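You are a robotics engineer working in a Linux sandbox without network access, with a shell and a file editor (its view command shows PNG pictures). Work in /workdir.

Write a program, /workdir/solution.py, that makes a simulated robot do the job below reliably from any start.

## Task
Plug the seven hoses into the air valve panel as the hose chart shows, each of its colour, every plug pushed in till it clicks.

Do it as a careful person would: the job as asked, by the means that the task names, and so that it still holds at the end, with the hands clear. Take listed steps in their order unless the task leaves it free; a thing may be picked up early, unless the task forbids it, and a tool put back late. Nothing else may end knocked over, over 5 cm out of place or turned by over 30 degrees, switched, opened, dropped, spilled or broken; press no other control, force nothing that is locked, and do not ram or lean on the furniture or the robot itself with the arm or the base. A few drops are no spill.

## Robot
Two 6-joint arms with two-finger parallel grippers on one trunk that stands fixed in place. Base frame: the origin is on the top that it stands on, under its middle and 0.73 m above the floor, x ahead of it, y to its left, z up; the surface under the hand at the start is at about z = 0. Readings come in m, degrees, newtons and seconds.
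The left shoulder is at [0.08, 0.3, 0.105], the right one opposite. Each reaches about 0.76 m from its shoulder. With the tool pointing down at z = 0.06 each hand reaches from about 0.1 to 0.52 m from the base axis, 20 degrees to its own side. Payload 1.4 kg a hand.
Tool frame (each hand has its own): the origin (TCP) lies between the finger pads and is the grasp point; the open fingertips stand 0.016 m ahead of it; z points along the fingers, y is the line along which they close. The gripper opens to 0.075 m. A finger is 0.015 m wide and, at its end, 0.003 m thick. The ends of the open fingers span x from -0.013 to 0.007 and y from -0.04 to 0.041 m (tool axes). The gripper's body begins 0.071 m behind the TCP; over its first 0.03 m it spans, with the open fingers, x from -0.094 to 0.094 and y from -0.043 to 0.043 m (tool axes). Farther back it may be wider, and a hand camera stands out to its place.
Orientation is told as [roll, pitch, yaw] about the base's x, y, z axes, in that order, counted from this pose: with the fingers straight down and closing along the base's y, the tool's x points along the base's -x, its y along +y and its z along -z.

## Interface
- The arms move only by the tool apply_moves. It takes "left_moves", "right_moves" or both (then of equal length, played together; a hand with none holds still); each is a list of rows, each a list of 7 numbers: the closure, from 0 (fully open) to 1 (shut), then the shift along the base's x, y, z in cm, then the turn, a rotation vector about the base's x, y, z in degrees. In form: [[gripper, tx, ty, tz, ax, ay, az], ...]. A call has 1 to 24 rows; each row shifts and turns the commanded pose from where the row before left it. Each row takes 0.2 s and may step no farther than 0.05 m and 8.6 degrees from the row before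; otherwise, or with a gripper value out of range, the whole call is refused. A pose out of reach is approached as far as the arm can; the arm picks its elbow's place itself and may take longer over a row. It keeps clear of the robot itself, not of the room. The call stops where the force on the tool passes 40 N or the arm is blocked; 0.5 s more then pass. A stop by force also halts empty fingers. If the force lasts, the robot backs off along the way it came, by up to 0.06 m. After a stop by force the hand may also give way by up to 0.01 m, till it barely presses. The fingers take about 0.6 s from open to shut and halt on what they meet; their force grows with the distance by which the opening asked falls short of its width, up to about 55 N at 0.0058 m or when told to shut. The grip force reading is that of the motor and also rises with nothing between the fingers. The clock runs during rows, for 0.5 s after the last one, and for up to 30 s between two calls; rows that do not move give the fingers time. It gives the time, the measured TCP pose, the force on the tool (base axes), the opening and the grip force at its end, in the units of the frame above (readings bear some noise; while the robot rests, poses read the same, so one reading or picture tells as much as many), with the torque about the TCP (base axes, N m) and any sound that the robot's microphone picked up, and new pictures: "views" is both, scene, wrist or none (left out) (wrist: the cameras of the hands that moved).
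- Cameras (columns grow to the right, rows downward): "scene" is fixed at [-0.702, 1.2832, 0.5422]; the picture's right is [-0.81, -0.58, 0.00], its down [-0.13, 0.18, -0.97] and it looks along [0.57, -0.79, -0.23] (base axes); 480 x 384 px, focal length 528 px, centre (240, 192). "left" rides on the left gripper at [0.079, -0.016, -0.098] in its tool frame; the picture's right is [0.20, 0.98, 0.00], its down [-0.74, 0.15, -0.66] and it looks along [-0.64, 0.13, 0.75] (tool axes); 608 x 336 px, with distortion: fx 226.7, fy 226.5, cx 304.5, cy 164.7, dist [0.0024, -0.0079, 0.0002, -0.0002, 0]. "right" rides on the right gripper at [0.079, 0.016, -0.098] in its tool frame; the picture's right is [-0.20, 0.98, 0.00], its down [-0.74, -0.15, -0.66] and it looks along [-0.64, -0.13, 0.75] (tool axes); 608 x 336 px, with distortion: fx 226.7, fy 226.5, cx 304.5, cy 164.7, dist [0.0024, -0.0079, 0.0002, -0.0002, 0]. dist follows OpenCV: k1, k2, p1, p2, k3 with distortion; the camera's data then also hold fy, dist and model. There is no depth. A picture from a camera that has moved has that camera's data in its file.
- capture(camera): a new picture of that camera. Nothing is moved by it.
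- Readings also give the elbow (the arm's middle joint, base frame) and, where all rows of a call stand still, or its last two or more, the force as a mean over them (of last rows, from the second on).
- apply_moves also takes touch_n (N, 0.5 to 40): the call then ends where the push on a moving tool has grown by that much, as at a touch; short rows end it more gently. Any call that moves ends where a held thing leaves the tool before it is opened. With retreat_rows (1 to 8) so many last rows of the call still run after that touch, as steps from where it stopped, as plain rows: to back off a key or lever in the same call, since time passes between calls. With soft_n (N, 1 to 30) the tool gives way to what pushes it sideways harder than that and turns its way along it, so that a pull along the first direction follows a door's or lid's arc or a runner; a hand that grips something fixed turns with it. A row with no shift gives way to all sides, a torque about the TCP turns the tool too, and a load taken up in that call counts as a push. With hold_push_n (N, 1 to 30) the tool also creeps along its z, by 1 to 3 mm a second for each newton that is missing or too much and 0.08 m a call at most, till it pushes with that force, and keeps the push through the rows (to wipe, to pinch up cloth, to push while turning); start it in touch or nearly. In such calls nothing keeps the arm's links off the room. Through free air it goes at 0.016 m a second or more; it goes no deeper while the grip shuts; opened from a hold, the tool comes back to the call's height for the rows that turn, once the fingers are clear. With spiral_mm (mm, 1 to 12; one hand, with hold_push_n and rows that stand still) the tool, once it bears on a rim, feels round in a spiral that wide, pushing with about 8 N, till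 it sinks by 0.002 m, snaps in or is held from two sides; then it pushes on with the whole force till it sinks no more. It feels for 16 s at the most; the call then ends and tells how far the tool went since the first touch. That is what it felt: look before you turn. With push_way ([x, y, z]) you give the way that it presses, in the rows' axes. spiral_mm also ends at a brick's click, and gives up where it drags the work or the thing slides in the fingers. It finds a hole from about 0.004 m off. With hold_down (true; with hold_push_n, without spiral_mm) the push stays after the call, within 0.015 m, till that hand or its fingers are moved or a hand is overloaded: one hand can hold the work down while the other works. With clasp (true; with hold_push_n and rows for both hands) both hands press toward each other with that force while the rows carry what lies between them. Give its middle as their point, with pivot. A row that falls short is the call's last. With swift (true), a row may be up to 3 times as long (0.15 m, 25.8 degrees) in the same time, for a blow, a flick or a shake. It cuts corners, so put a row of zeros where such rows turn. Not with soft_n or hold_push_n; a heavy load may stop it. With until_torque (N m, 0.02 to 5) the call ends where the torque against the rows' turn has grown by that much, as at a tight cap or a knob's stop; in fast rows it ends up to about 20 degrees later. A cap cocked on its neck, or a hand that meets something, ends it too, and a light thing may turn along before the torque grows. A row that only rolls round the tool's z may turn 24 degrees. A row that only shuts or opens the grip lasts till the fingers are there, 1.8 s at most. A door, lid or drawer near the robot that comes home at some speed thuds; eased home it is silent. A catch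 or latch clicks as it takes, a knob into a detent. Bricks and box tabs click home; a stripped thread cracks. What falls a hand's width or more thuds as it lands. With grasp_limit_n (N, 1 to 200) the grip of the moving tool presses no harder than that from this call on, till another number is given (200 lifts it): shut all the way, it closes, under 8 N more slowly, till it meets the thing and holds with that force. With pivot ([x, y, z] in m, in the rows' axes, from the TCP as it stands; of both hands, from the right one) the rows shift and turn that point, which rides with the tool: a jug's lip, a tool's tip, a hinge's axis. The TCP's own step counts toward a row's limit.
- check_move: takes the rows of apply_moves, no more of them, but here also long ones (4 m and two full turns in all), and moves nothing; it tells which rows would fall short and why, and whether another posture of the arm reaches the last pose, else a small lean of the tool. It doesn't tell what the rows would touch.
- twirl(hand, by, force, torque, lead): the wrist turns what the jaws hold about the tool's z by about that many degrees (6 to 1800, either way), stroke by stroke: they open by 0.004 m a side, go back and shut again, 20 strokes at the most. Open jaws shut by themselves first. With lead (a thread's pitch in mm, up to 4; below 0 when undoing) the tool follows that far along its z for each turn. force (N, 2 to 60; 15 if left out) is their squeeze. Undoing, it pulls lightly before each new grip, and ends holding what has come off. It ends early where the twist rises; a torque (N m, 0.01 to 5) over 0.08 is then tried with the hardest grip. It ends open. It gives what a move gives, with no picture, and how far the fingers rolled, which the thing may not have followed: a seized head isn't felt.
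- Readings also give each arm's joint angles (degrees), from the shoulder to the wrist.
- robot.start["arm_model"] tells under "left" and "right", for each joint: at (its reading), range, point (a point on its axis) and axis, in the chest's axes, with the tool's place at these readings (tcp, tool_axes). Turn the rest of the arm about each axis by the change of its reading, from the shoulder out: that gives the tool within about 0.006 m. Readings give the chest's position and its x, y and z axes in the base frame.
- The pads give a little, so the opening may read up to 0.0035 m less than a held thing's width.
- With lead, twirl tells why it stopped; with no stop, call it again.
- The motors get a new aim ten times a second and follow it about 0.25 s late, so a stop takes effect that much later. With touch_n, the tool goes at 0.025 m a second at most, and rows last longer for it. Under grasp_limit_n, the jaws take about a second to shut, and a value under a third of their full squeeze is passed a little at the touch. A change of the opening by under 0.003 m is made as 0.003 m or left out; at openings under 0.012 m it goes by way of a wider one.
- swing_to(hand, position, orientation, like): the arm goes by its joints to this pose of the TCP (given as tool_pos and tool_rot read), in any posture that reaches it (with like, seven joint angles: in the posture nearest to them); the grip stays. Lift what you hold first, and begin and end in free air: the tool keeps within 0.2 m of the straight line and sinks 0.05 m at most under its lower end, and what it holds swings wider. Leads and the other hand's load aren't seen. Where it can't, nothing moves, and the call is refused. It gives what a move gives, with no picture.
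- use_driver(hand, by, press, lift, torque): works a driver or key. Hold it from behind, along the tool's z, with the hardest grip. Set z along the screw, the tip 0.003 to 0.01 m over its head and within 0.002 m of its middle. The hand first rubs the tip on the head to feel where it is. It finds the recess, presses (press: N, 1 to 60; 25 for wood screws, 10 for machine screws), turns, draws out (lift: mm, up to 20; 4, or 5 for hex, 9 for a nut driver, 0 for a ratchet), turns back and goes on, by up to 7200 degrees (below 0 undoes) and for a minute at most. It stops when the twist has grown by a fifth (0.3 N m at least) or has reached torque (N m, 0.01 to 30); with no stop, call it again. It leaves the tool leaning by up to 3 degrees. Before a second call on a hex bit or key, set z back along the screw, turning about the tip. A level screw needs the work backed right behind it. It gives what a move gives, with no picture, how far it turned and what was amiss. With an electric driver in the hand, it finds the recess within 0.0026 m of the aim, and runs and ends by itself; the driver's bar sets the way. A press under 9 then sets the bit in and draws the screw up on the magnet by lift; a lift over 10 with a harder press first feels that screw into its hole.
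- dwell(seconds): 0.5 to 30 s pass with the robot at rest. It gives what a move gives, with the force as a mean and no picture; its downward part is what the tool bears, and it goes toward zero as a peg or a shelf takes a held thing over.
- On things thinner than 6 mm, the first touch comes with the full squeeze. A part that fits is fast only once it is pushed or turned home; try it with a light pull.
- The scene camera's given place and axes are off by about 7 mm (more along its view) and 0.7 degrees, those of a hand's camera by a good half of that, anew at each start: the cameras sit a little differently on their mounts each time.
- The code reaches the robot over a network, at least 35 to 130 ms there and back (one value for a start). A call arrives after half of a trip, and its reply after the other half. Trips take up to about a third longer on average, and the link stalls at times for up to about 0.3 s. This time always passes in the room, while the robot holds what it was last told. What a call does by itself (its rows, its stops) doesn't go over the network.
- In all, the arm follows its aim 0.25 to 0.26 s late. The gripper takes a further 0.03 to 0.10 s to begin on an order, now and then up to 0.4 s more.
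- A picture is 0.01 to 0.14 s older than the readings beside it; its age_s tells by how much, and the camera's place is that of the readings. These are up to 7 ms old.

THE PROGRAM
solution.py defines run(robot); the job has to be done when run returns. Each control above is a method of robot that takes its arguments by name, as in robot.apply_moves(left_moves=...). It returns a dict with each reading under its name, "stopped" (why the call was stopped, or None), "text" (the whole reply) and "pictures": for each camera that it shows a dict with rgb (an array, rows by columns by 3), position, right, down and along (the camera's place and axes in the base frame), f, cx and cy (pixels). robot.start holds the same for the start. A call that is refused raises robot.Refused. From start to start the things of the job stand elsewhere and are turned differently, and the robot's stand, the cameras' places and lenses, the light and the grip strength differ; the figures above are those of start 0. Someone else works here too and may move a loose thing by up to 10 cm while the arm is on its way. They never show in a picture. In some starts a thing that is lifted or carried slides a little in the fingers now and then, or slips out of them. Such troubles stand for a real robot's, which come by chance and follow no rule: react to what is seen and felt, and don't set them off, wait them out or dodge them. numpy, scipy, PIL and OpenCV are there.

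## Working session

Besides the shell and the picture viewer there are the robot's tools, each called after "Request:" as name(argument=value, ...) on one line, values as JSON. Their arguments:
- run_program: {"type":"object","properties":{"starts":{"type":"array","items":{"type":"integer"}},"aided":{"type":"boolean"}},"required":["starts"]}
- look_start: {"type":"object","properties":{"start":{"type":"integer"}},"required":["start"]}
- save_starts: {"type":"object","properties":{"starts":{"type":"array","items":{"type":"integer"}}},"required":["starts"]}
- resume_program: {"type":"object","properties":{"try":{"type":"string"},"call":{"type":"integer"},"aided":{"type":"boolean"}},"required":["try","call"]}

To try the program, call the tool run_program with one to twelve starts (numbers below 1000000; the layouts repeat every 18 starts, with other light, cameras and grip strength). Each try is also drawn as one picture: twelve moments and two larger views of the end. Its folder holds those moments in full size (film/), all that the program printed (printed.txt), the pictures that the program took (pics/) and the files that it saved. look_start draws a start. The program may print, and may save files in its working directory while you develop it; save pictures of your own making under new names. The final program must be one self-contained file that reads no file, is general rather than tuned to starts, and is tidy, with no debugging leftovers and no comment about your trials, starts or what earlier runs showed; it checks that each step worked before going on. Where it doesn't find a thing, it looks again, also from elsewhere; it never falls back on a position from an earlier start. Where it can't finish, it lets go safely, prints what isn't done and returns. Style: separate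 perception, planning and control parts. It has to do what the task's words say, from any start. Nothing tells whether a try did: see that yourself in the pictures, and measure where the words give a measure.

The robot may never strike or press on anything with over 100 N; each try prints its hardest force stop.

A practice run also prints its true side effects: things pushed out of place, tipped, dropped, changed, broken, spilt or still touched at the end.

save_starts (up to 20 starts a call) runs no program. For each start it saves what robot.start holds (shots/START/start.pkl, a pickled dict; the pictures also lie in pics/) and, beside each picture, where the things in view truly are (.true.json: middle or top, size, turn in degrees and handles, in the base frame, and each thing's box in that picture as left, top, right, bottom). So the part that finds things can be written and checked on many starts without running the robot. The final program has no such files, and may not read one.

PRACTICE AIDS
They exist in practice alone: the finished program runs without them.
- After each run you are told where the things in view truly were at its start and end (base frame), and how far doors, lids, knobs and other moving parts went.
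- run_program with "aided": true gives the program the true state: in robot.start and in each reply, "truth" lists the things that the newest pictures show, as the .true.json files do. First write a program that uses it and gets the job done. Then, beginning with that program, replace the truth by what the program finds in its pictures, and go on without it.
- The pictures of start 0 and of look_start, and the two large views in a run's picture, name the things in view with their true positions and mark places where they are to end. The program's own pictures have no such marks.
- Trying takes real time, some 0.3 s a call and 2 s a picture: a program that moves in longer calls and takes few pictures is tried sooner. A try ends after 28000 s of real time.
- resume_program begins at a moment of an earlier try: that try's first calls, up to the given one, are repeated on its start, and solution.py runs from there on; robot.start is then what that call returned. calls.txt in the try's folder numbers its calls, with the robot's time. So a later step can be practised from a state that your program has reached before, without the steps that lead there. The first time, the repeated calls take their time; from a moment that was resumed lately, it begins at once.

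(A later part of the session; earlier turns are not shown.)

```bash
cd /workdir; cat src/f_plan.py
```

```text
# ======================================================================================
# Planning: ways, viewpoints, grasps and insertions
# ======================================================================================

def joint_line(start, end, step=7.0):
    """Joint readings on the straight way to the end, without the start."""
    count = math.ceil(np.abs(end - start).max() / step)
    return [start + (end - start) * k / count for k in range(1, count + 1)]


def raised(kinematics, q, level, berth):
    """Joint readings with the tool at least this high and this far from the robot's posts, as nearly as the arm can."""
    tool = kinematics.forward(q)
    away = (tool.p - POSTS[:, :3]) * (1, 1, 0)
    shift = np.maximum(0.0, berth - np.linalg.norm(away, axis=1)) @ unit(away)
    if tool.p[2] > level - 0.01 and not shift.any():
        return q
    out = heading(-kinematics.sign * math.radians(q[0]))
    for lean, inward in sorted(grid(np.arange(0, 0.9, 0.15), np.arange(0, 0.2, 0.025)).tolist(),
                               key=lambda option: option[0] + 12 * option[1]):
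        lifted = kinematics.inverse(Pose(np.r_[tool.p[:2], max(level, tool.p[2])] + shift - inward * out,
                                         turn(np.cross(out, UP) * lean) @ tool.R))
        if lifted is not None and kinematics.margin(lifted) > 2.5:
            return lifted
    return q


def tautness(slack):
    """What it costs to leave a hose no more than this much slack."""
    return (max(0.0, 0.09 - slack) / 0.035) ** 2


def plan_route(world, soft, side, start, end, opening, held, leash, lift):
    """The joint path that lifts, crosses and lowers the hand with the least risk, or None.

    leash is the socket of the held plug's hose and the side on which it leaves the fingers; lift is
    the least level of the crossing.
    """
    calibration, options = world.calibration, {}
    kinematics = calibration.kinematics[side]
    allowed = min(0.0, *(world.clearance(side, calibration.tool(side, q), opening) for q in (start, end))) - 0.004
    for berth, level in itertools.product((0.0, 0.24), np.maximum((0.0, 0.075, 0.1, 0.13, 0.17, 0.21, 0.26), lift)):
        stops = [start, raised(kinematics, start, level, berth), raised(kinematics, end, level, berth), end]
        if np.array(stops).tobytes() in options:
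            continue
        path = [q for a, b in zip(stops, stops[1:]) for q in joint_line(a, b)] or [end]
        checked = [q for a, b in zip(stops, stops[1:]) for q in joint_line(a, b, 4.0)][:-1]
        cost, least = 0.03 * len(checked), 1.0
        for q in checked:
            tool = calibration.tool(side, q)
            gap = world.clearance(side, tool, opening)
            if held is not None:
                gap = min(gap, world.gaps((tool @ held).apply([UP * STEM_END]))[0] - 0.004)
            if leash is not None:
                cost += 0.2 * tautness(world.held_slack(leash[0], tool, held, leash[1]))
            cost += 3 * max(0.0, 1 - gap / 0.02) ** 2 + 0.3 * soft.cost(side, tool, opening, 0.02)
            least = min(least, gap)
        options[np.array(stops).tobytes()] = (cost if least > allowed else np.inf, path)
    cost, path = min(options.values(), key=lambda option: option[0])
    return path if cost < np.inf else None


class Viewpoints:
    """Poses of one hand from which to look, and the choice of the next one."""

    def __init__(self, world, side, lens):
        """lens is a view from this hand, with the open fingers cut out."""
        self.world, self.side = world, side
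        self.lens, self.tools, joints = lens.at(Pose(np.zeros(3), np.eye(3))), [], []
        kinematics = world.calibration.kinematics[side]
        for swing, reach, z, roll, lean in grid(kinematics.sign * np.radians(np.arange(-78, 91, 12)),
                                                np.arange(0.15, 0.5, 0.055), (0.11, 0.15, 0.21), np.radians((-90, -45, 0, 45, 90)), (0.0, 0.45)):
            R = leaning(swing, lean) @ turn(UP * roll)
            tool = Pose(np.r_[kinematics.base[:2], z] + reach * heading(swing), R)
            q = kinematics.inverse(tool)
            if q is not None and kinematics.margin(q) > 0 and kinematics.body_margin(tool) > 3:
                self.tools.append(tool)
                joints.append(q)
        cameras = [tool @ world.calibration.mount(side) for tool in self.tools]
        self.joints, self.eyes = np.array(joints), np.array([camera.p for camera in cameras])
        self.axes = np.array([camera.R for camera in cameras])

    def sight(self, points):
        """For each pose and point: whether it is in the picture, and the ray to it."""
        rays = points - self.eyes[:, None]
        return self.lens.shows(rays @ self.axes, border=20), rays

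    def best(self, gains, q, soft):
        """The best worth and pose among those that are free, given what each would show."""
        worth = gains / (1 + np.abs(self.joints - q)[:, :5].max(1) / 120 + np.abs(self.joints - q)[:, 5] / 300)
        best = (0.0, None)
        for k in np.argsort(-worth)[:400]:
            tool = self.tools[k]
            if worth[k] <= best[0]:
                break
            if (self.world.calibration.margin(self.side, tool) > 3
                    and self.world.clearance(self.side, tool, FULL_OPENING) > 0.02):
                value = worth[k] / (1 + 4 * soft.cost(self.side, tool, FULL_OPENING, 0.02))
                best = max(best, (value, tool), key=lambda option: option[0])
        return best

    def to_cover(self, points, weights, q, soft):
        """The pose that shows the most of these places on the table."""
        shown, rays = self.sight(points)
        steep = np.linalg.norm(rays, axis=2) < np.minimum(0.36, -2.0 * rays[..., 2])
        return self.best((shown & steep) @ weights, q, soft)

    def to_inspect(self, points, views, q, soft, near=0.2):
        """The pose that shows these points from near by and from a new side."""
        shown, rays = self.sight(points)
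        gains = shown * np.minimum(1, near / np.linalg.norm(rays, axis=2)) ** 2
        for view in views:
            parallax = np.linalg.norm(unit(rays) - unit(points - view.pose.p), axis=2)
            gains *= np.where(view.shows(points), np.minimum(1, parallax / 0.8), 1)
        panel, boxes = self.world.calibration.panel, panel_boxes(tuple(self.world.seated))
        boxes = boxes[box_distance(panel.local(points), boxes).min(0, initial=1.0) > 0]
        for k in np.nonzero(gains.any(1))[0]:
            gains[k] *= first_hit(boxes, panel.local(self.eyes[k]), rays[k] @ panel.R) > 0.98
        return self.best(gains.sum(1), q, soft)


# How a hose leaves a held plug: on which side of the tool's x, and, if known, by how many degrees
# about the plug's axis the way that it curls is turned from the fingers' closing line.
Trail = collections.namedtuple("Trail", "outlet curl")


@dataclass
class Grasp:
    """A way to take a plug: with which hand, along which line, from what opening, and how it then lies in the tool."""
    side: str
    plug: Plug
    closing: np.ndarray
    opening: float
    held: Pose
    trail: Trail

    @property
    def tool(self):
        return tool_for(self.plug.pose.p, self.plug.axis, self.closing, self.held)


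@dataclass
class Insertion:
    """How a plug goes into a socket.

    A hose's first plug is brought in low from the outset, so that the other one trails to the landing.
    curl is the heading in degrees towards which the hose will then bend.
    """
    socket: int
    closing: np.ndarray
    curl: int = None
    outset: Pose = None
    landing: np.ndarray = None

    def tool(self, world, held, height=BODY_HALF - STEM_END):
        """The tool's pose with the plug's tip this high over the socket's mouth."""
        return tool_for(world.mouth(self.socket) + UP * (height + STEM_END), -UP, self.closing, held)

    def lookout(self, world, held):
        """The pose from which the plug and the socket are looked at before the plug is set down."""
        return self.tool(world, held, 0.014).shifted(0.005 * self.closing)


class MouthSearch:
    """The odds of where a socket's mouth truly is, given where the plug's tip has missed it."""

    def __init__(self, seen):
        self.places = seen + grid(*[np.arange(-4, 4.1, 0.25) * MM] * 2, [0.0])
        self.odds = self.bell(seen, 0.0008) + 0.08 * self.bell(seen, 0.002)

    def bell(self, middle, width):
        return np.exp(-0.5 * (np.linalg.norm((self.places - middle)[:, :2], axis=1) / width) ** 2)

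    def missed(self, place):
        self.odds *= 1 - 0.93 * np.minimum(1, 1.3 * self.bell(place, 0.0008))

    def best(self):
        size = math.isqrt(len(self.odds))
        return self.places[cv2.GaussianBlur(self.odds.reshape(size, size), (0, 0), 2.5).argmax()]


# A place on a wall for a plug's tip and the level direction in which the stem points there, in the panel's frame.
Spot = collections.namedtuple("Spot", "place inward inner")


def spots_along(walls, height, inner):
    return [Spot(np.r_[place, height], heading(math.radians(wall[4])), inner) for wall in walls
            for place in np.linspace(wall[:2], wall[2:4], 1 + math.ceil(np.linalg.norm(wall[2:4] - wall[:2]) / 0.025))]


@dataclass
class Swivel:
    """A turn of the plug between the pads until it points down, while a wall holds its tip back."""
    spot: Spot
    sense: int
    slope: float
    angle: float

    def inward(self, world):
        return world.calibration.panel.R @ self.spot.inward

    def pose(self, world, held, share, gap=0.0):
        """The tool's pose, the plug in the tool and its tip when this share of the turn is done."""
        inward, slope = self.inward(world), self.slope + share * (math.pi / 2 - self.slope)
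        sin, cos = math.sin(slope), math.cos(slope)
        off = max(STEM_RADIUS * sin, 0.0068 * sin - (STEM_END - BODY_HALF) * cos) + gap
        tip = world.calibration.panel.apply(self.spot.place) - inward * off + UP * STEM_RADIUS * cos
        held, axis = swivelled(held, (1 - share) * hold_angle(held) + share * self.angle), inward * cos - UP * sin
        return tool_for(tip - STEM_END * axis, axis, self.sense * skew(UP) @ inward, held), held, tip


class Planner:
    """Chooses how to bring the next plug of a hose into a socket.

    A hose is begun at an outer socket, so that its other plug comes to lie on free table; where its own
    sockets do not serve, the first plug waits in another one and is moved last. Each choice comes with a
    cost; failures add chance to the costs, so that a new try differs from one that failed.
    """

    NO_LANDING, BAD_LANDING, FETCHING, WINDING, END_ON = 15.0, 8.0, 30.0, 8.0, 6.0
    # The slopes in degrees at which a plug's swivel can begin, with their costs.
    SLOPES = {14: 3.0, 25: 1.0, 40: 1.0, 55: 1.0, 70: 1.0}
    SPOTS = spots_along(OUTER_WALLS, 0.012, False) + spots_along(INNER_WALLS, 0.015, True)

    def __init__(self, world, hose, failures, layouts=()):
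        """layouts are the sockets and landings with which the hose has been begun in vain."""
        self.world, self.hose, self.length, self.layouts = world, hose, HOSE_LENGTHS[hose.colour], layouts
        self.random, self.failures = np.random.default_rng(failures), failures
        self.soft, self.anchor = SoftThings(world.soft_things()), next(iter(world.ends(hose)), None)
        self.sockets = [n for n in hose.sockets if n not in world.seated]
        if self.anchor is None:
            outer = [n for n in OUTER_SOCKETS if n not in world.seated
                     and min(np.linalg.norm(SOCKETS[n] - SOCKETS[m]) for m in hose.sockets) < self.length - 0.11]
            own = [n for n in outer if n in hose.sockets]
            serve = min(map(self.socket_cost, own), default=np.inf) <= self.BAD_LANDING
            self.sockets = own if serve else outer or self.sockets

    def pose_cost(self, side, tool, opening, soft, squeeze=0.0):
        """What speaks against a pose; it may lie by the squeeze too low."""
        margin = min(self.world.calibration.margin(side, tool), self.world.calibration.kinematics[side].body_margin(tool))
        if margin < 3:
            return np.inf
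        clearance = self.world.clearance(side, tool.shifted(1.5 * squeeze * UP), opening) - 0.5 * squeeze
        if clearance < 0:
            return np.inf
        return (max(0.0, 1 - margin / 12) + max(0.0, 1 - clearance / 0.005) + soft.cost(side, tool, opening)
                + 0.3 * min(self.failures, 4) * self.random.random())

    def leash_cost(self, tool, held, outlet):
        slack = 1.0 if self.anchor is None else self.world.held_slack(self.anchor, tool, held, outlet)
        return tautness(slack) if slack > 0.035 else np.inf

    def winding_cost(self, side, start, end, outlet):
        """What it costs if a move between these joint readings winds the hose round the fingers."""
        if self.anchor is None:
            return 0.0
        tools = map(self.world.calibration.kinematics[side].forward, [start] + joint_line(start, end, 12.0))
        angles = [np.angle(complex(*(self.world.mouth(self.anchor) - tool.p)[:2]) / complex(*outlet * tool.R[:2, 0]))
                  for tool in tools]
        return self.WINDING * (abs(np.unwrap(angles)[-1]) > math.pi)

    def crowding(self, place, radius):
        return np.clip(1 - np.linalg.norm(self.soft.points - place, axis=1) / radius, 0, 1) @ self.soft.weights

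    def landing_cost(self, place, way):
        """How hard it would be to take the hose's free plug and insert it, if it came to rest here from this way."""
        edge = box_distance(self.world.calibration.panel.local([place]), np.r_[PLATE, -1, 1][None])[0, 0]
        if edge < 0 or self.world.chart_gap(place[None])[0] < 0.06:
            return np.inf
        if self.length < SHORT_HOSE:
            axis, angles, play, room = -UP, (40,), 0.015, 0.025
        else:
            axis, angles, play, room = unit(way - 0.2 * UP), (170, 150, 10), 0.03, 0.05
        cost = 3 * max(0.0, 1 - edge / room) + self.crowding(place, 0.06) / 4
        for aside in (-play, play):
            centre = place * (1, 1, 0) + aside * np.cross(UP, way) + UP * max(0.01, -STEM_END * axis[2])
            options = [self.NO_LANDING]
            for side, sign, degrees in itertools.product(SIDES, (1, -1), angles):
                tool = tool_for(centre, axis, sign * np.cross(UP, way), holding(math.radians(degrees), END_HOLD))
                taking = self.pose_cost(side, tool, PICK_OPENING, self.soft, 0.005) if tool.R[2, 2] < 0 else np.inf
                if taking < min(options):
                    options.append(taking + self.ending_cost(side, degrees, Trail(1 if degrees > 90 else -1, None)))
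            cost += min(options) / 2
        return cost

    def free_landings(self):
        """Where the hose's free plug may come to rest: costs and places.

        A long hose is best laid straight out to the side, where its plug stays off the panel if it springs back.
< truncated lines 293-296 >
...0) - mouth
                             for n in self.world.seated if n != self.anchor], (-1, 3))
        spans = [HANGING_SPAN] if self.length < SHORT_HOSE else np.arange(self.length - TRAIL_SLACK, 0.12, -0.045)
        for angle, span in grid(np.radians(np.arange(0, 360, 15)), spans):
            way = heading(angle)
            across = np.linalg.norm(seated - np.outer(np.clip(seated @ way, 0, span), way), axis=1)
            place = mouth + span * way + UP * 0.01
            options.append((self.landing_cost(place, way) + 30 * (spans[0] - span)
                            + np.clip(1.5 - across / 0.03, 0, 1).sum()
                            + 3 * (1 - way @ outward) * (self.length > SHORT_HOSE), place))
        return [option for option in options if option[0] < np.inf]

    @functools.cache
    def landings(self, curl):
        """The same, best first, for a hose that curls towards this heading."""
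        def way(place):
            return unit((place - self.world.mouth(self.anchor)) * (1, 1, 0))

        def extra(place):
            strain = 0.0 if curl is None else math.acos(np.clip(way(place) @ heading(math.radians(curl)), -1, 1))
            return (strain / CURL_PLAY[self.hose.colour]) ** 2 + sum(
                1 + 2 * math.exp(4 * (way(place) @ way(old) - 1)) for n, old in self.layouts if n == self.anchor)

        return sorted(((cost + extra(place), place) for cost, place in self.free_landings), key=lambda pair: pair[0])

    def best_landing(self, curl):
        return min([self.NO_LANDING] + [cost for cost, _ in self.landings(curl)])

    @functools.cache
    def sequel(self, socket):
        """The planner for the hose's other plug once this one is in the socket."""
        world = copy.copy(self.world)
        world.seated = {**world.seated, socket: self.hose}
        return Planner(world, self.hose, self.failures, self.layouts)

    def laid_out(self, side, held, insertion, tool):
        """The insertion with the best outset and landing for a hand now at this pose, with their cost."""
        mouth, base = self.world.mouth(insertion.socket), self.world.calibration.kinematics[side].base
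        best = (np.inf, insertion)
        for cost, place in self.sequel(insertion.socket).landings(insertion.curl):
            out = (place - mouth) * (1, 1, 0)
            cost += 2 * np.linalg.norm(place - tool.p)
            for beyond in (0.07, 0.04, 0.015, -0.01) if cost < best[0] else ():
                centre = place + (beyond + max(0.0, 0.125 - np.linalg.norm(out))) * unit(out) + UP * 0.075
                swing = np.angle(complex(*(centre - base)[:2]) / complex(*(mouth - base)[:2]))
                for lean in (0.0, 0.3, -0.3):
                    axis = turn(lean * unit(np.cross(centre - base, UP))) @ -UP
                    outset = tool_for(centre, axis, turn(UP * swing) @ insertion.closing, held)
                    total = cost + 15 * (0.07 - beyond) + abs(lean) + self.pose_cost(side, outset, 0.013, self.soft)
                    if total < best[0]:
                        best = (total, replace(insertion, outset=outset, landing=place))
        return best

    @functools.cache
    def socket_cost(self, socket, curl=None):
        """What the rest of the hose will cost once this plug is in the socket and curls towards this heading."""
        if self.anchor is None:
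            return self.sequel(socket).best_landing(curl) + (0 if socket in self.hose.sockets else OUTER_SOCKETS[socket])
        return sum(min(self.reach_cost(side, self.anchor) + self.reach_cost(side, last) for side in SIDES)
                   for last in self.sockets if last != socket)

    def reach_cost(self, side, socket):
        margin = max(self.world.calibration.margin(side, Insertion(socket, heading(angle)).tool(
            self.world, holding(1.2, END_HOLD), 0.02)) for angle in np.arange(12) * math.pi / 6)
        return min(self.NO_LANDING, max(0.0, 15 - margin) ** 2 / 50)

    def lay_down(self, side, held, outlet, tool):
        """The pose over free table at which a hand that is now at this pose had best let go of a plug, or None."""
        planner = self.sequel(min(self.sockets, key=self.socket_cost)) if self.anchor is None else self
        landings = planner.landings(self.world.curls.get(self.anchor))
        best = (np.inf, None)
        for (cost, place), angle in itertools.product(landings[:8], np.radians(np.arange(0, 360, 30))):
            pose = Pose(place + 0.06 * UP, leaning(angle, 0.0))
            cost += (self.pose_cost(side, pose, PICK_OPENING, self.soft) + self.leash_cost(pose, held, outlet)
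                     + 2 * np.linalg.norm(place - tool.p) + 0.2 * np.linalg.norm(turn_between(tool.R, pose.R)))
            best = min(best, (cost, pose), key=lambda option: option[0])
        return best[1]

    def distance_cost(self, place):
        """What it costs to bring a plug from this place to the best of the sockets."""
        costs = np.array([self.socket_cost(socket) for socket in self.sockets])
        return (5 * np.linalg.norm([self.world.mouth(socket) - place for socket in self.sockets], axis=1)
                + costs - costs.min()).min()

    @functools.cache
    def seatings(self, side, degrees, outlet):
        """The same as seatings_of for a plug that is held by its end at this angle."""
        return self.seatings_of(side, holding(math.radians(degrees), END_HOLD), outlet)

    def seatings_of(self, side, held, outlet):
        """The cost, the socket and the closing line's heading of each pose that pushes this held plug home."""
        options, kinematics = [], self.world.calibration.kinematics[side]
        slant = 6 * max(0.0, abs(hold_angle(held) - math.radians(80)) - math.radians(10))
        for socket, degrees in itertools.product(self.sockets, range(0, 360, 15)):
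            tool = Insertion(socket, heading(math.radians(degrees))).tool(self.world, held)
            if self.world.calibration.margin(side, tool.shifted(0.03 * UP)) < 2:
                continue
            cost = self.pose_cost(side, tool, 0.025, self.soft) + self.leash_cost(tool, held, outlet)
            if cost < np.inf:
                _, at, axes = kinematics.chain(kinematics.inverse(tool))
                levers = np.cross(axes[3:], self.world.mouth(socket) - at[3:])[:, 2]
                options.append((cost + slant + (np.linalg.norm(levers) / 0.07) ** 2, socket, degrees))
        return options

    def insertions(self, seatings, curl):
        """The insertions for these seatings, with costs that include the rest of the hose."""
        for cost, socket, degrees in seatings:
            insertion = Insertion(socket, heading(math.radians(degrees)), None if curl is None else (degrees - curl) % 360)
            yield cost + self.socket_cost(socket, insertion.curl), insertion

    @functools.cache
    def insertion_cost(self, side, degrees, trail):
        if not UPRIGHT[0] < math.radians(degrees) < UPRIGHT[1]:
            return np.inf
        return min((cost for cost, _ in self.insertions(self.seatings(side, degrees, trail.outlet), trail.curl)),
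                   default=np.inf)

    def insertion(self, side, held, trail, q):
        """The best insertion from these joint readings, with its cost."""
        kinematics, best, options = self.world.calibration.kinematics[side], (np.inf, np.inf, None), []
        if not is_upright(held, 0.12):
            return best[1:]
        for cost, insertion in self.insertions(self.seatings_of(side, held, trail.outlet), trail.curl):
            goal = kinematics.inverse(insertion.tool(self.world, held))
            options.append((cost + ((goal[5] - q[5]) / 150) ** 2 + self.winding_cost(side, q, goal, trail.outlet),
                            cost, insertion))
        options.sort(key=lambda option: option[0])
        for socket in self.sockets:
            for total, cost, insertion in [option for option in options if option[2].socket == socket][:3]:
                if self.anchor is None:
                    extra, insertion = self.laid_out(side, held, insertion, kinematics.forward(q))
                    total += min(extra, self.NO_LANDING) - self.sequel(socket).best_landing(insertion.curl)
                best = min(best, (total, cost, insertion), key=lambda option: option[0])
        return best[1:]

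    @functools.cache
    def stance_cost(self, side, spot, sense, slope, degrees, outlet):
        """The cost of standing before a spot with the plug at this slope and at this angle in the tool."""
        swivel = Swivel(self.SPOTS[spot], sense, math.radians(slope), 0.0)
        tool, held, _ = swivel.pose(self.world, holding(math.radians(degrees), END_HOLD), 0.0, 0.007 * (slope < 90))
        if tool.R[2, 2] > -0.5 or self.world.calibration.margin(side, tool.shifted(0.03 * UP)) < 2:
            return np.inf
        if self.world.gaps((tool @ held).apply(np.outer((-0.02, -0.01, 0.0, 0.01), UP))).min() < BODY_FLAT:
            return np.inf
        return (self.pose_cost(side, tool, 0.013, self.soft) + 0.5 * max(0.0, 0.9 + tool.R[2, 2]) / 0.1
                + 0.5 * self.leash_cost(tool, held, outlet))

    def swivels(self, side, degrees, trail):
        """All ways to stand a plug upright that lies at this angle in the tool; costs include the insertion."""
        options = []
        for end, (index, spot) in itertools.product((60, 70, 80, 90), enumerate(self.SPOTS)):
            sense, swing = int(np.sign(degrees - end)), abs(degrees - end)
            for slope, cost in self.SLOPES.items():
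                cost += self.insertion_cost(side, end, trail)
                if swing >= 15 and cost < np.inf and not (slope >= 70 and swing >= 45):
                    cost += self.stance_cost(side, index, sense, slope, degrees, trail.outlet)
                    if cost < np.inf:
                        cost += (self.stance_cost(side, index, sense, 90, end, trail.outlet) + self.spot_cost(index)
                                 + 0.02 * max(0, swing + slope - 115))
                        options.append((cost, Swivel(spot, sense, math.radians(slope), math.radians(end))))
        return [option for option in options if option[0] < np.inf]

    @functools.cache
    def spot_cost(self, spot):
        """What the way from a spot costs; at an inner one, a hose's first plug would drag the other onto the panel."""
        place, _, inner = self.SPOTS[spot]
        return 0.6 * self.distance_cost(self.world.calibration.panel.apply(place)) + 3 * (inner and self.anchor is None)

    def swivel(self, side, held, trail, q):
        """The best swivel from these joint readings, with its cost."""
        calibration, best = self.world.calibration, (np.inf, np.inf, None)
        degrees = 5 * round(math.degrees(hold_angle(held)) / 5)
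        for cost, swivel in sorted(self.swivels(side, degrees, trail), key=lambda option: option[0]):
            start = calibration.kinematics[side].inverse(swivel.pose(self.world, held, 0.0)[0])
            if start is None or cost > best[0]:
                continue
            total = cost + (np.abs(start - q).max() / 150) ** 2 + self.winding_cost(side, q, start, trail.outlet)
            tools = (swivel.pose(self.world, held, share)[0] for share in np.linspace(0, 1, 6))
            if total < best[0] and all(calibration.margin(side, tool) > 1
                                       and self.world.clearance(side, tool, 0.013) > -0.001 for tool in tools):
                best = (total, cost, swivel)
        return best[1:]

    @functools.cache
    def ending_cost(self, side, degrees, trail):
        direct = self.insertion_cost(side, degrees, trail)
        return min([direct] + [cost for cost, _ in self.swivels(side, degrees, trail)])

    def grasps(self, plug, squeeze, opening):
        """All ways to take the plug, with their costs."""
        hose = [] if self.anchor is None else self.world.hanging_hose(self.anchor, plug)
        soft, curl, options = SoftThings(self.world.soft_things(plug) + hose), self.world.curl(plug), []
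        back = -plug.axis if self.anchor is None else 0.5 * unit(self.world.outlet(self.anchor) - plug.rear) - plug.axis
        for degrees, spin in itertools.product(range(-30, 211, 10), np.radians(np.arange(0, 360, 10))):
            closing = plug.pose.R @ heading(spin)
            held = holding(math.radians(degrees), STEEP_HOLD if plug.is_steep else END_HOLD)
            tool = tool_for(plug.pose.p, plug.axis, closing, held)
            if tool.R[2, 2] > -0.5:
                continue
            turned = None if curl is None else 15 * round(
                math.degrees(math.atan2(curl @ np.cross(plug.axis, closing), curl @ closing)) / 15)
            grasp = functools.partial(Grasp, plug=plug, closing=closing, opening=opening, held=held,
                                      trail=Trail(1 if back @ tool.R[:, 0] > 0 else -1, turned))
            lean = (1 + tool.R[2, 2]) * (3 if self.anchor is None or plug.is_steep else 7) + 0.5 * abs(closing[2])
            end_on = self.END_ON * math.exp(-((degrees - 126) / 30) ** 2) * (not plug.lies_flat)
            for side in SIDES:
                cost = self.pose_cost(side, tool, opening, soft, squeeze)
                for height in (0.02, 0.045) if cost < np.inf else ():
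                    cost += 0.3 * self.pose_cost(side, tool.shifted(height * approach_way(plug, tool)), opening, soft)
                if cost < np.inf:
                    options.append((cost + lean + end_on - 0.7 * (opening == WIDE_OPENING), degrees, grasp(side)))
        return options

    def grasp(self, plugs, active):
        """The best grasp on any of the plugs, with its cost; the active side is preferred.

        At worst it only serves to fetch the plug and to lay it down where it is easier to take.
        """
        best = (np.inf, None)
        usual = (WIDE_OPENING, PICK_OPENING) if self.anchor is not None and plugs[0].is_steep else (PICK_OPENING,)
        least = 0.0055 * (min(plug.pose.p[2] for plug in plugs) < 0.016)
        for squeeze, openings in ((least, usual), (0.009, (PICK_OPENING,)), (0.009, (NARROW_OPENING,))):
            options = [(cost + distance + 0.4 * (grasp.side != active), degrees, grasp)
                       for plug in plugs for distance in [self.distance_cost(plug.pose.p)] for opening in openings
                       for cost, degrees, grasp in self.grasps(plug, squeeze, opening)]
            for cost, degrees, grasp in sorted(options, key=lambda option: option[0]):
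                if cost < best[0]:
                    rest = min(self.ending_cost(grasp.side, degrees, grasp.trail), self.FETCHING)
                    best = min(best, (cost + rest, grasp), key=lambda option: option[0])
            if best[0] < self.FETCHING:
                break
        return best


def approach_way(plug, tool):
    """The direction from which the open fingers come to a plug."""
    return unit(UP - 2 * tool.R[:, 2]) if plug.is_steep else UP
```

```bash
cd /workdir; cat src/h_hand.py
```

```text
class Hand:
    """What one arm can do: travel, look, and take, stand up, insert and put back a plug."""

    # The grip in which a plug can be turned, and how far the fingers give way in that turn.
    LIGHT_GRIP, FLEX = 5, 0.0025
    # By how much the angle of a held plug may be off: if it is known, if it is reckoned, and after a miss.
    KNOWN, RECKONED, DOUBTED = 0.2, 0.4, 0.6
    # Where the plug's tip is set down on a socket's collar, across and along the fingers.
    COLLAR_SPOTS = np.array([(5, 0), (-5, 0), (0, 5), (5, 0)]) * MM
    # Steps of a push: how far the plug's tip is aimed under the socket's mouth, the force, and a lean.
    PUSH = ([(0.005, 1, 0, 0)] * 2
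            + [(0.007, 4, 0, 0), (0.009, 8, 0, 0), (0.011, 12, 0, 0), (0.012, 16, 0, 0), (0.014, 20, 0, 0)])
    FIRM_PUSH = [(0.015, 24, 0, 0), (0.015, 27, 0, 0)]
    WOBBLE = [(0.014, 24, 0.045 * math.cos(a), 0.045 * math.sin(a)) for a in np.arange(12) * math.pi / 5] + FIRM_PUSH
    PULLS = ((4, 8, 12, 15), (18, 21), (24, 27))

    def __init__(self, arm, world):
        self.arm, self.world, self.side, self.calibration = arm, world, arm.side, world.calibration
        self.held = self.grasp = self.leash = self.viewpoints = None
        self.last_angle, self.leeway, self.among_loops = math.inf, self.DOUBTED, False

    def joints(self, tool):
        q = self.calibration.joints(self.side, tool)
        if q is None or self.arm.kinematics.margin(q) < -1:
            raise NoWay("a pose is out of reach")
        return q

    def run(self, path):
        """Follows a joint path through free air; where the arm is held up, it goes some of the way back."""
        way = [self.arm.q] + path
        if self.arm.follow(path) or not self.arm.arrives():
            reached = np.abs(np.array(way) - self.arm.q).max(1).argmin()
            self.arm.follow(way[reached::-1][:6], touching=True)
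            if self.held is None:
                self.withdraw()
            raise HeldUp(f"the {self.side} arm was held up")

    def straight_to(self, tool, step):
        return [self.joints(pose) for pose in line(self.arm.tool, tool, step)]

    def glide(self, tool, step=0.015):
        self.run(self.straight_to(tool, step))

    def settle(self, tool, tolerance):
        for _ in range(4):
            if np.linalg.norm((self.arm.tool.p - tool.p) * (1, 1, 0.5)) > tolerance:
                self.glide(tool)

    def feel_down(self, tool):
        """Goes towards a pose until something is touched; returns whether it was."""
        return bool(self.arm.follow(self.straight_to(tool, 0.004), rest=0, touch_n=3))

    def back_off(self, shift):
        """Eases any push, then moves by as much of the shift as is in reach."""
        tool = self.arm.tool
        poses = itertools.takewhile(lambda pose: self.calibration.margin(self.side, pose) > 0,
                                    line(tool, tool.shifted(shift), 0.012))
        self.arm.follow([self.arm.q] + [self.joints(pose) for pose in poses], touching=True)

    def withdraw(self):
        """Draws the fingers back out of the hoses' loops; the next travel then begins by rising over them."""
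        self.back_off(0.07 * unit(UP - self.arm.tool.R[:, 2]))
        self.among_loops = True

    def travel(self, tool, things, opening=None, lift=0.0):
        """Goes to a pose through free air, keeping off these soft things as far as can be."""
        if opening is not None:
            self.arm.closure = 1 - opening / FULL_OPENING
        width = 0.013 if self.held is not None else round(FULL_OPENING * (1 - self.arm.closure), 3)
        path = plan_route(self.world, SoftThings(things), self.side, self.arm.q, self.joints(tool), width,
                          self.held, self.leash, max(lift, LOOP_HEIGHT * self.among_loops))
        self.among_loops = False
        if path is None:
            raise NoWay(f"no free way for the {self.side} hand")
        self.run(path)

    def look(self):
        """A view from this hand, after the panel in it has been used to tell where the hand is."""
        view = self.arm.picture()
        self.calibration.see_panel(self.side, self.arm.q, view, tuple(self.world.seated))
        return view.at(self.calibration.camera(self.side, self.arm.q))

    def find_again(self, grasp, drop=0.0):
        """Updates the grasp from a new view; drop is how much higher the hand was reckoned than it is."""
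        view = self.look()
        plug = refind_plug(view.at(view.pose.shifted(-drop * UP)), grasp.plug)
        if plug is not None:
            grasp.plug.pose = plug.pose
        return plug is not None

    def take(self, grasp, things):
        """Takes a loose plug and lifts it."""
        way, planned = approach_way(grasp.plug, grasp.tool), grasp.plug.pose
        self.travel(grasp.tool.shifted(0.045 * way), things, grasp.opening)
        if not self.find_again(grasp):
            raise Trouble(f"the {grasp.plug.colour} plug is no longer where it was")
        play = min(grasp.opening, PICK_OPENING) / 2 - BODY_FLAT - 0.002
        for correction in range(4):
            if self.calibration.margin(self.side, grasp.tool) < 0 or grasp.plug.axis @ planned.R[:, 2] < 0.7:
                raise Trouble(f"the {grasp.plug.colour} plug has moved")
            gap = self.reach_for(grasp, way)
            drop = gap if -0.003 < gap < 0.0055 and grasp.plug.pose.p[2] < 0.03 else 0.0
            if not self.find_again(grasp, drop):
                break
            room = self.world.headroom(self.side, grasp.tool, grasp.opening)
            error = (grasp.tool.p - self.arm.tool.p) * (1, 1, 0.6 * (grasp.plug.is_steep and room > 0.002))
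            error -= grasp.closing * (1 - 0.0025 / play) * (error @ grasp.closing)
            if np.linalg.norm(error) < 0.0025 + 0.001 * correction:
                break
        else:
            raise Trouble(f"the {grasp.plug.colour} plug keeps moving away")
        squeeze = -self.world.headroom(self.side, grasp.tool, grasp.opening)
        if gap - drop > 0.002 or (squeeze > 0.002 and abs(grasp.closing[2]) > 0.1):
            self.arm.grip(SNUG_OPENING)
            self.feel_down(self.arm.tool.shifted(-(max(0.0, self.arm.tool.p[2] - grasp.tool.p[2]) + 0.004) * UP))
        if self.arm.tool.p[2] - drop > grasp.tool.p[2] + max(0.007, squeeze + 0.002):
            raise Trouble("the fingers did not get down to the plug")
        self.close_on(grasp, self.RECKONED, drop)
        self.back_off(0.04 * UP)

    def close_on(self, grasp, leeway, drop=0.0):
        self.arm.grip(0.0)
        if not 0.0105 < self.arm.width < 0.0155:
            raise Trouble("the fingers did not close on the plug's body")
        seen = self.arm.tool.shifted(-drop * UP).inverse() @ grasp.plug.pose
        self.held = Pose(seen.p * (1, 0, 1), spin_frame(seen.R[:, 2] * (1, 0, 1), np.array([0.0, 1.0, 0.0])))
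        self.grasp, self.last_angle, self.leeway = grasp, math.inf, leeway

    def unplug(self, grasp, socket, things):
        """Takes the plug that sits in a socket and draws it out."""
        self.travel(grasp.tool.shifted(0.04 * approach_way(grasp.plug, grasp.tool)), things, grasp.opening)
        for tolerance in (0.004, 0.0015):
            self.look()
            grasp.plug.pose = self.world.seat(socket)
            self.glide(grasp.tool, 0.008)
            self.settle(grasp.tool, tolerance)
        self.close_on(grasp, self.KNOWN)
        if not self.draw_out():
            raise Trouble(f"the plug did not come out of socket {socket}")
        self.lift_tip(0.03)

    def draw_out(self):
        """Pulls the held plug straight up with growing force; returns whether it came out of its socket."""
        pops, q = self.arm.pops, self.joints(self.arm.tool.shifted(0.003 * UP))
        for forces in self.PULLS:
            self.arm.follow([q] * len(forces), [self.arm.load_for(q, self.tip, UP * force) for force in forces],
                            touching=True)
            if self.tip[2] > COLLAR_TOP:
                self.arm.pops = pops
                return True
        self.arm.follow([q], touching=True)
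        return False

    def lift_tip(self, height):
        self.back_off(max(0.003, COLLAR_TOP + height - self.tip[2]) * UP)

    def reach_for(self, grasp, way):
        """Brings the open fingers round the plug; returns how far over the ground they seemed to be at a touch."""
        room = self.world.headroom(self.side, grasp.tool, grasp.opening)
        if room > 0.002:
            self.glide(grasp.tool, 0.008)
            self.settle(grasp.tool, 0.002)
            return 0.0
        above = grasp.tool.shifted(-room * UP + 0.008 * way)
        if np.linalg.norm(self.arm.tool.p - above.p) < 0.02:
            self.back_off(0.006 * UP)
        self.glide(above, 0.008)
        if not self.feel_down(grasp.tool.shifted(-(room + 0.012) * UP)):
            return 0.0
        return self.world.headroom(self.side, self.arm.tool, grasp.opening)

    @property
    def tip(self):
        return (self.arm.tool @ self.held).apply(UP * STEM_END)

    def measure_held(self, view, miss):
        """Measures how the plug lies between the fingers; keeps what was known where it is hidden."""
        if self.arm.width < 0.0095:
            raise Trouble("the plug has slipped out")
        view = view.at(self.calibration.mount(self.side))
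        held, clear = fit_held_plug(view, self.grasp.plug.colour, self.held, miss, self.leeway)
        if held is None or (clear and not -0.021 < hold_place(held) < 0.003):
            raise Trouble("the plug does not sit well in the fingers")
        confirmed, self.last_angle = abs(hold_angle(held) - self.last_angle) < 0.06, hold_angle(held)
        self.held = held if clear or confirmed or not is_upright(held) else slid_to(view, self.held, miss)
        self.leeway = self.KNOWN if clear else self.leeway

    def see_held(self, view):
        """The same for a plug whose axis is taken to pass the middle of the pads, as far as they can hold it so."""
        self.measure_held(view, off_pads)
        if 1.1 < hold_angle(self.held) < 2.0 and hold_place(self.held) < LAST_HOLD:
            self.held = slid_to(view.at(self.calibration.mount(self.side)), self.held,
                                lambda held: hold_place(held) - LAST_HOLD)

    def see_held_again(self, view):
        """The same for a plug whose distance from the camera is already known."""
        eye, before = self.calibration.mount(self.side).p, self.held

        def distance(held):
            return np.linalg.norm(held.apply(UP * BODY_HALF) - eye)

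        self.measure_held(view, lambda held: distance(held) - distance(before))

    def see_pressed(self):
        """A view, and the tool's pose by that view, while a push bends the arm."""
        view, calibration = self.arm.picture(), self.calibration.strained(self.side)
        calibration.see_panel(self.side, self.arm.q, view, tuple(self.world.seated))
        return view, calibration.tool(self.side, self.arm.q)

    def lean_on(self, swivel):
        """Pushes the lightly held plug against the wall, harder until the pads stand over its tip.

        Returns how far short of that they have stopped; with nothing in the way they go far past it.
        """
        inward, force, path, loads = swivel.inward(self.world), 1.7, [], []
        for share, gap, part in ([(0, 0.003, 0), (0, 0, 0.5), (0, 0, 1), (0, 0, 1)]
                                 + [(share, 0, 1) for share in np.linspace(0, 1, 17)[1:]]):
            tool, held, tip = swivel.pose(self.world, self.held, share, gap)
            path.append(self.joints(tool))
            loads.append(self.arm.load_for(path[-1], tip, inward * part * min(4.5, force / -(tool @ held).R[2, 2])))
        stopped = self.arm.follow(path, loads)
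        while not stopped:
            short = (tool.apply(PAD) - self.arm.tool.apply(PAD)) @ inward + self.FLEX
            if short < 0.0013 or force > 6:
                return short
            force += np.clip(250 * short, 0.4, 1.0)
            stopped = self.arm.follow(path[-1:], [self.arm.load_for(path[-1], tip, inward * force)], 1, touching=True)
        raise Trouble("the plug could not be turned")

    def stand_up(self, swivel, things):
        """Turns the plug between the pads, with its tip held back, until it points straight down."""
        self.travel(swivel.pose(self.world, self.held, 0.0, 0.008)[0].shifted(0.025 * UP), things)
        before = hold_angle(self.held)
        self.see_held(self.look())
        if abs(hold_angle(self.held) - before) > 0.3:
            return
        start = swivel.pose(self.world, self.held, 0.0, 0.006)[0]
        self.glide(start, 0.008)
        self.settle(start, 0.003)
        self.arm.grip(0.0, self.LIGHT_GRIP)
        try:
            short = self.lean_on(swivel)
        finally:
            self.arm.grip(0.0)
        self.back_off(0.035 * UP - 0.008 * swivel.inward(self.world))
        self.held = swivelled(self.held, swivel.angle + swivel.sense * np.clip(short / 0.02, -0.4, 1.0))
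        view, self.leeway = self.look(), self.RECKONED
        if short < -0.01 or points_back(view.at(self.calibration.mount(self.side)), self.grasp.plug.colour, self.held):
            raise Trouble("the plug did not turn between the fingers")
        self.see_held(view)

    def hover(self, target, height, tolerance):
        """Brings the plug's tip to a height from which a dip sets it on a point."""
        for count in range(5):
            way, lean = self.arm.dip_way(self.tip), np.cross(UP, (self.arm.tool @ self.held).R[:, 2])
            error = target + way / way[2] * height - self.tip
            aside = np.linalg.norm(error - way / way[2] * error[2])
            if aside < tolerance * (1 + 0.2 * count) and -0.005 < error[2] < 0.7 * height:
                return
            self.arm.nudge(self.tip, np.r_[error, unit(lean) * max(0.0, np.linalg.norm(lean) - 0.035)])

    def dip(self, depth, force, touching=False):
        """Sets the plug's tip down; returns how far it then seems to be under the socket's mouth."""
        self.arm.dip(self.tip, depth + (0 if touching else self.tip[2] - COLLAR_TOP), force, touching)
        return COLLAR_TOP - self.tip[2]

    def rise(self, height):
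        self.arm.rise(self.tip, COLLAR_TOP + height - self.tip[2])

    def gauge(self, spot):
        """Rests the plug's tip on a collar, which tells how far it is from the camera; False if that is in doubt."""
        self.hover(spot, 0.006, 0.001)
        before, depth, tip = 0.0, self.dip(0.005, 3), self.held.apply(UP * STEM_END)
        while max(0.003, before + 0.002) < depth < 0.012:
            before, depth = depth, self.dip(0.004, 0, True)
        if depth < -0.009:
            return False
        view, tool = self.see_pressed()
        self.measure_held(view, lambda held: (tool @ held).apply(UP * STEM_END)[2] - COLLAR_TOP)
        return np.linalg.norm(self.held.apply(UP * STEM_END) - tip) < 0.006

    def brush(self, mouth, way):
        """Sets the tip on the collar beside a hose that lies there, and sweeps that off in this direction."""
        self.gauge(mouth - 0.0035 * way + 0.0055 * np.cross(UP, way))
        self.arm.follow(self.straight_to(self.arm.tool.shifted(0.021 * way - 0.002 * UP), 0.005), touching=True)
        self.lift_tip(0.01)

    def peck(self, socket):
        """Sets the tip down where the mouth most likely is, again and again; returns whether the stem sank in."""
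        self.rise(0.004)
        self.hover(self.world.mouth(socket), 0.003, 0.0015)
        self.look()
        search = MouthSearch(self.world.mouth(socket))
        for _ in range(7):
            self.hover(search.best(), 0.003, 0.0005)
            depth, landed = self.dip(0.003, 2.5), self.tip
            if not -0.0005 < depth < 0.0008 and (depth > 0.0033 or self.dip(0.001, 6, True) > 0.003):
                return True
            search.missed(landed)
            self.rise(0.0035)
        return False

    def find_mouth(self, socket, spot, view):
        """Feels for the socket, from a spot on its collar, and returns whether the stem has sunk in."""
        mouth = self.world.mouth(socket)
        way = hose_on_collar(view, mouth, self.arm.tool @ self.held)
        if way is not None:
            self.brush(mouth, way)
        return self.gauge(mouth + (spot if way is None else -0.005 * way)) and self.peck(socket)

    def press(self, entry, steps, touching=True):
        """Holds the plug upright about its tip, which has entered at this place, and pushes it down."""
        path, loads = [], []
        for depth, force, *lean in steps:
            axis = unit(np.r_[lean, -1])
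            path.append(self.joints(tool_for(entry.p - depth * UP - STEM_END * axis, axis, entry.R[:, 0], self.held)))
            loads.append(self.arm.load_for(path[-1], entry.p, -UP * force))
        self.arm.follow(path, loads, rest=1, touching=touching)

    def push_home(self):
        """Pushes a plug whose stem has entered till it clicks, then eases off; returns whether it is home.

        One that clicks late and stands too high has a hose under it, and is drawn out again.
        """
        entry, clicks = Pose(np.r_[self.tip[:2], COLLAR_TOP], (self.arm.tool @ self.held).R), self.arm.clicks
        self.press(entry, self.PUSH, False)
        at_once = self.arm.clicks > clicks
        if not at_once and self.tip[2] < COLLAR_TOP - 0.0125:
            self.press(entry, self.FIRM_PUSH)
            if self.arm.clicks == clicks:
                self.press(entry, [(0.008, 3, 0, 0)])
                self.see_held_again(self.look())
                self.press(entry, self.PUSH[3:] + self.WOBBLE)
        self.press(entry, [(0.013, 0, 0, 0)])
        return self.arm.clicks > clicks and (at_once or self.tip[2] < COLLAR_TOP - 0.0117 or not self.draw_out())

    def insert(self, insertion, things):
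        """Pushes the plug into the socket till it clicks; returns False if it has to be planned anew."""
        if insertion.outset is not None:
            with contextlib.suppress(NoWay):
                self.travel(insertion.outset, things, lift=HANGING_HEIGHT)
        self.travel(insertion.lookout(self.world, self.held), things)
        planned, view = hold_angle(self.held), self.look()
        self.see_held(view)
        for spot in self.COLLAR_SPOTS @ [insertion.closing, np.cross(insertion.closing, UP)]:
            margin = min(self.calibration.margin(self.side, insertion.tool(self.world, self.held, height))
                         for height in (0.006, -0.014))
            if abs(hold_angle(self.held) - planned) > 0.2 or margin < 1:
                return False
            if self.find_mouth(insertion.socket, spot, view) and self.push_home():
                self.release()
                return True
            self.lift_tip(0.016)
            self.glide(insertion.lookout(self.world, self.held))
            view, self.leeway = self.look(), self.DOUBTED
            self.see_held_again(view)
        raise Trouble(f"the plug did not go into socket {insertion.socket}")

    def release(self):
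        self.arm.grip(0.025)
        self.held = self.grasp = self.leash = None
        self.withdraw()

    def put_down(self, tool, things):
        """Sets a plug that is still held down from this pose, or else from where the hand is, and lets go."""
        if self.arm.width > 0.003:
            with contextlib.suppress(Trouble):
                if self.world.gaps(self.tip[None])[0] < 0.003:
                    self.lift_tip(0.02)
                if tool is not None:
                    self.travel(tool, things)
            with contextlib.suppress(Trouble):
                room = self.world.headroom(self.side, self.arm.tool, PICK_OPENING)
                self.feel_down(self.arm.tool.shifted(-min(room - 0.004, self.tip[2]) * UP))
        self.release()
```

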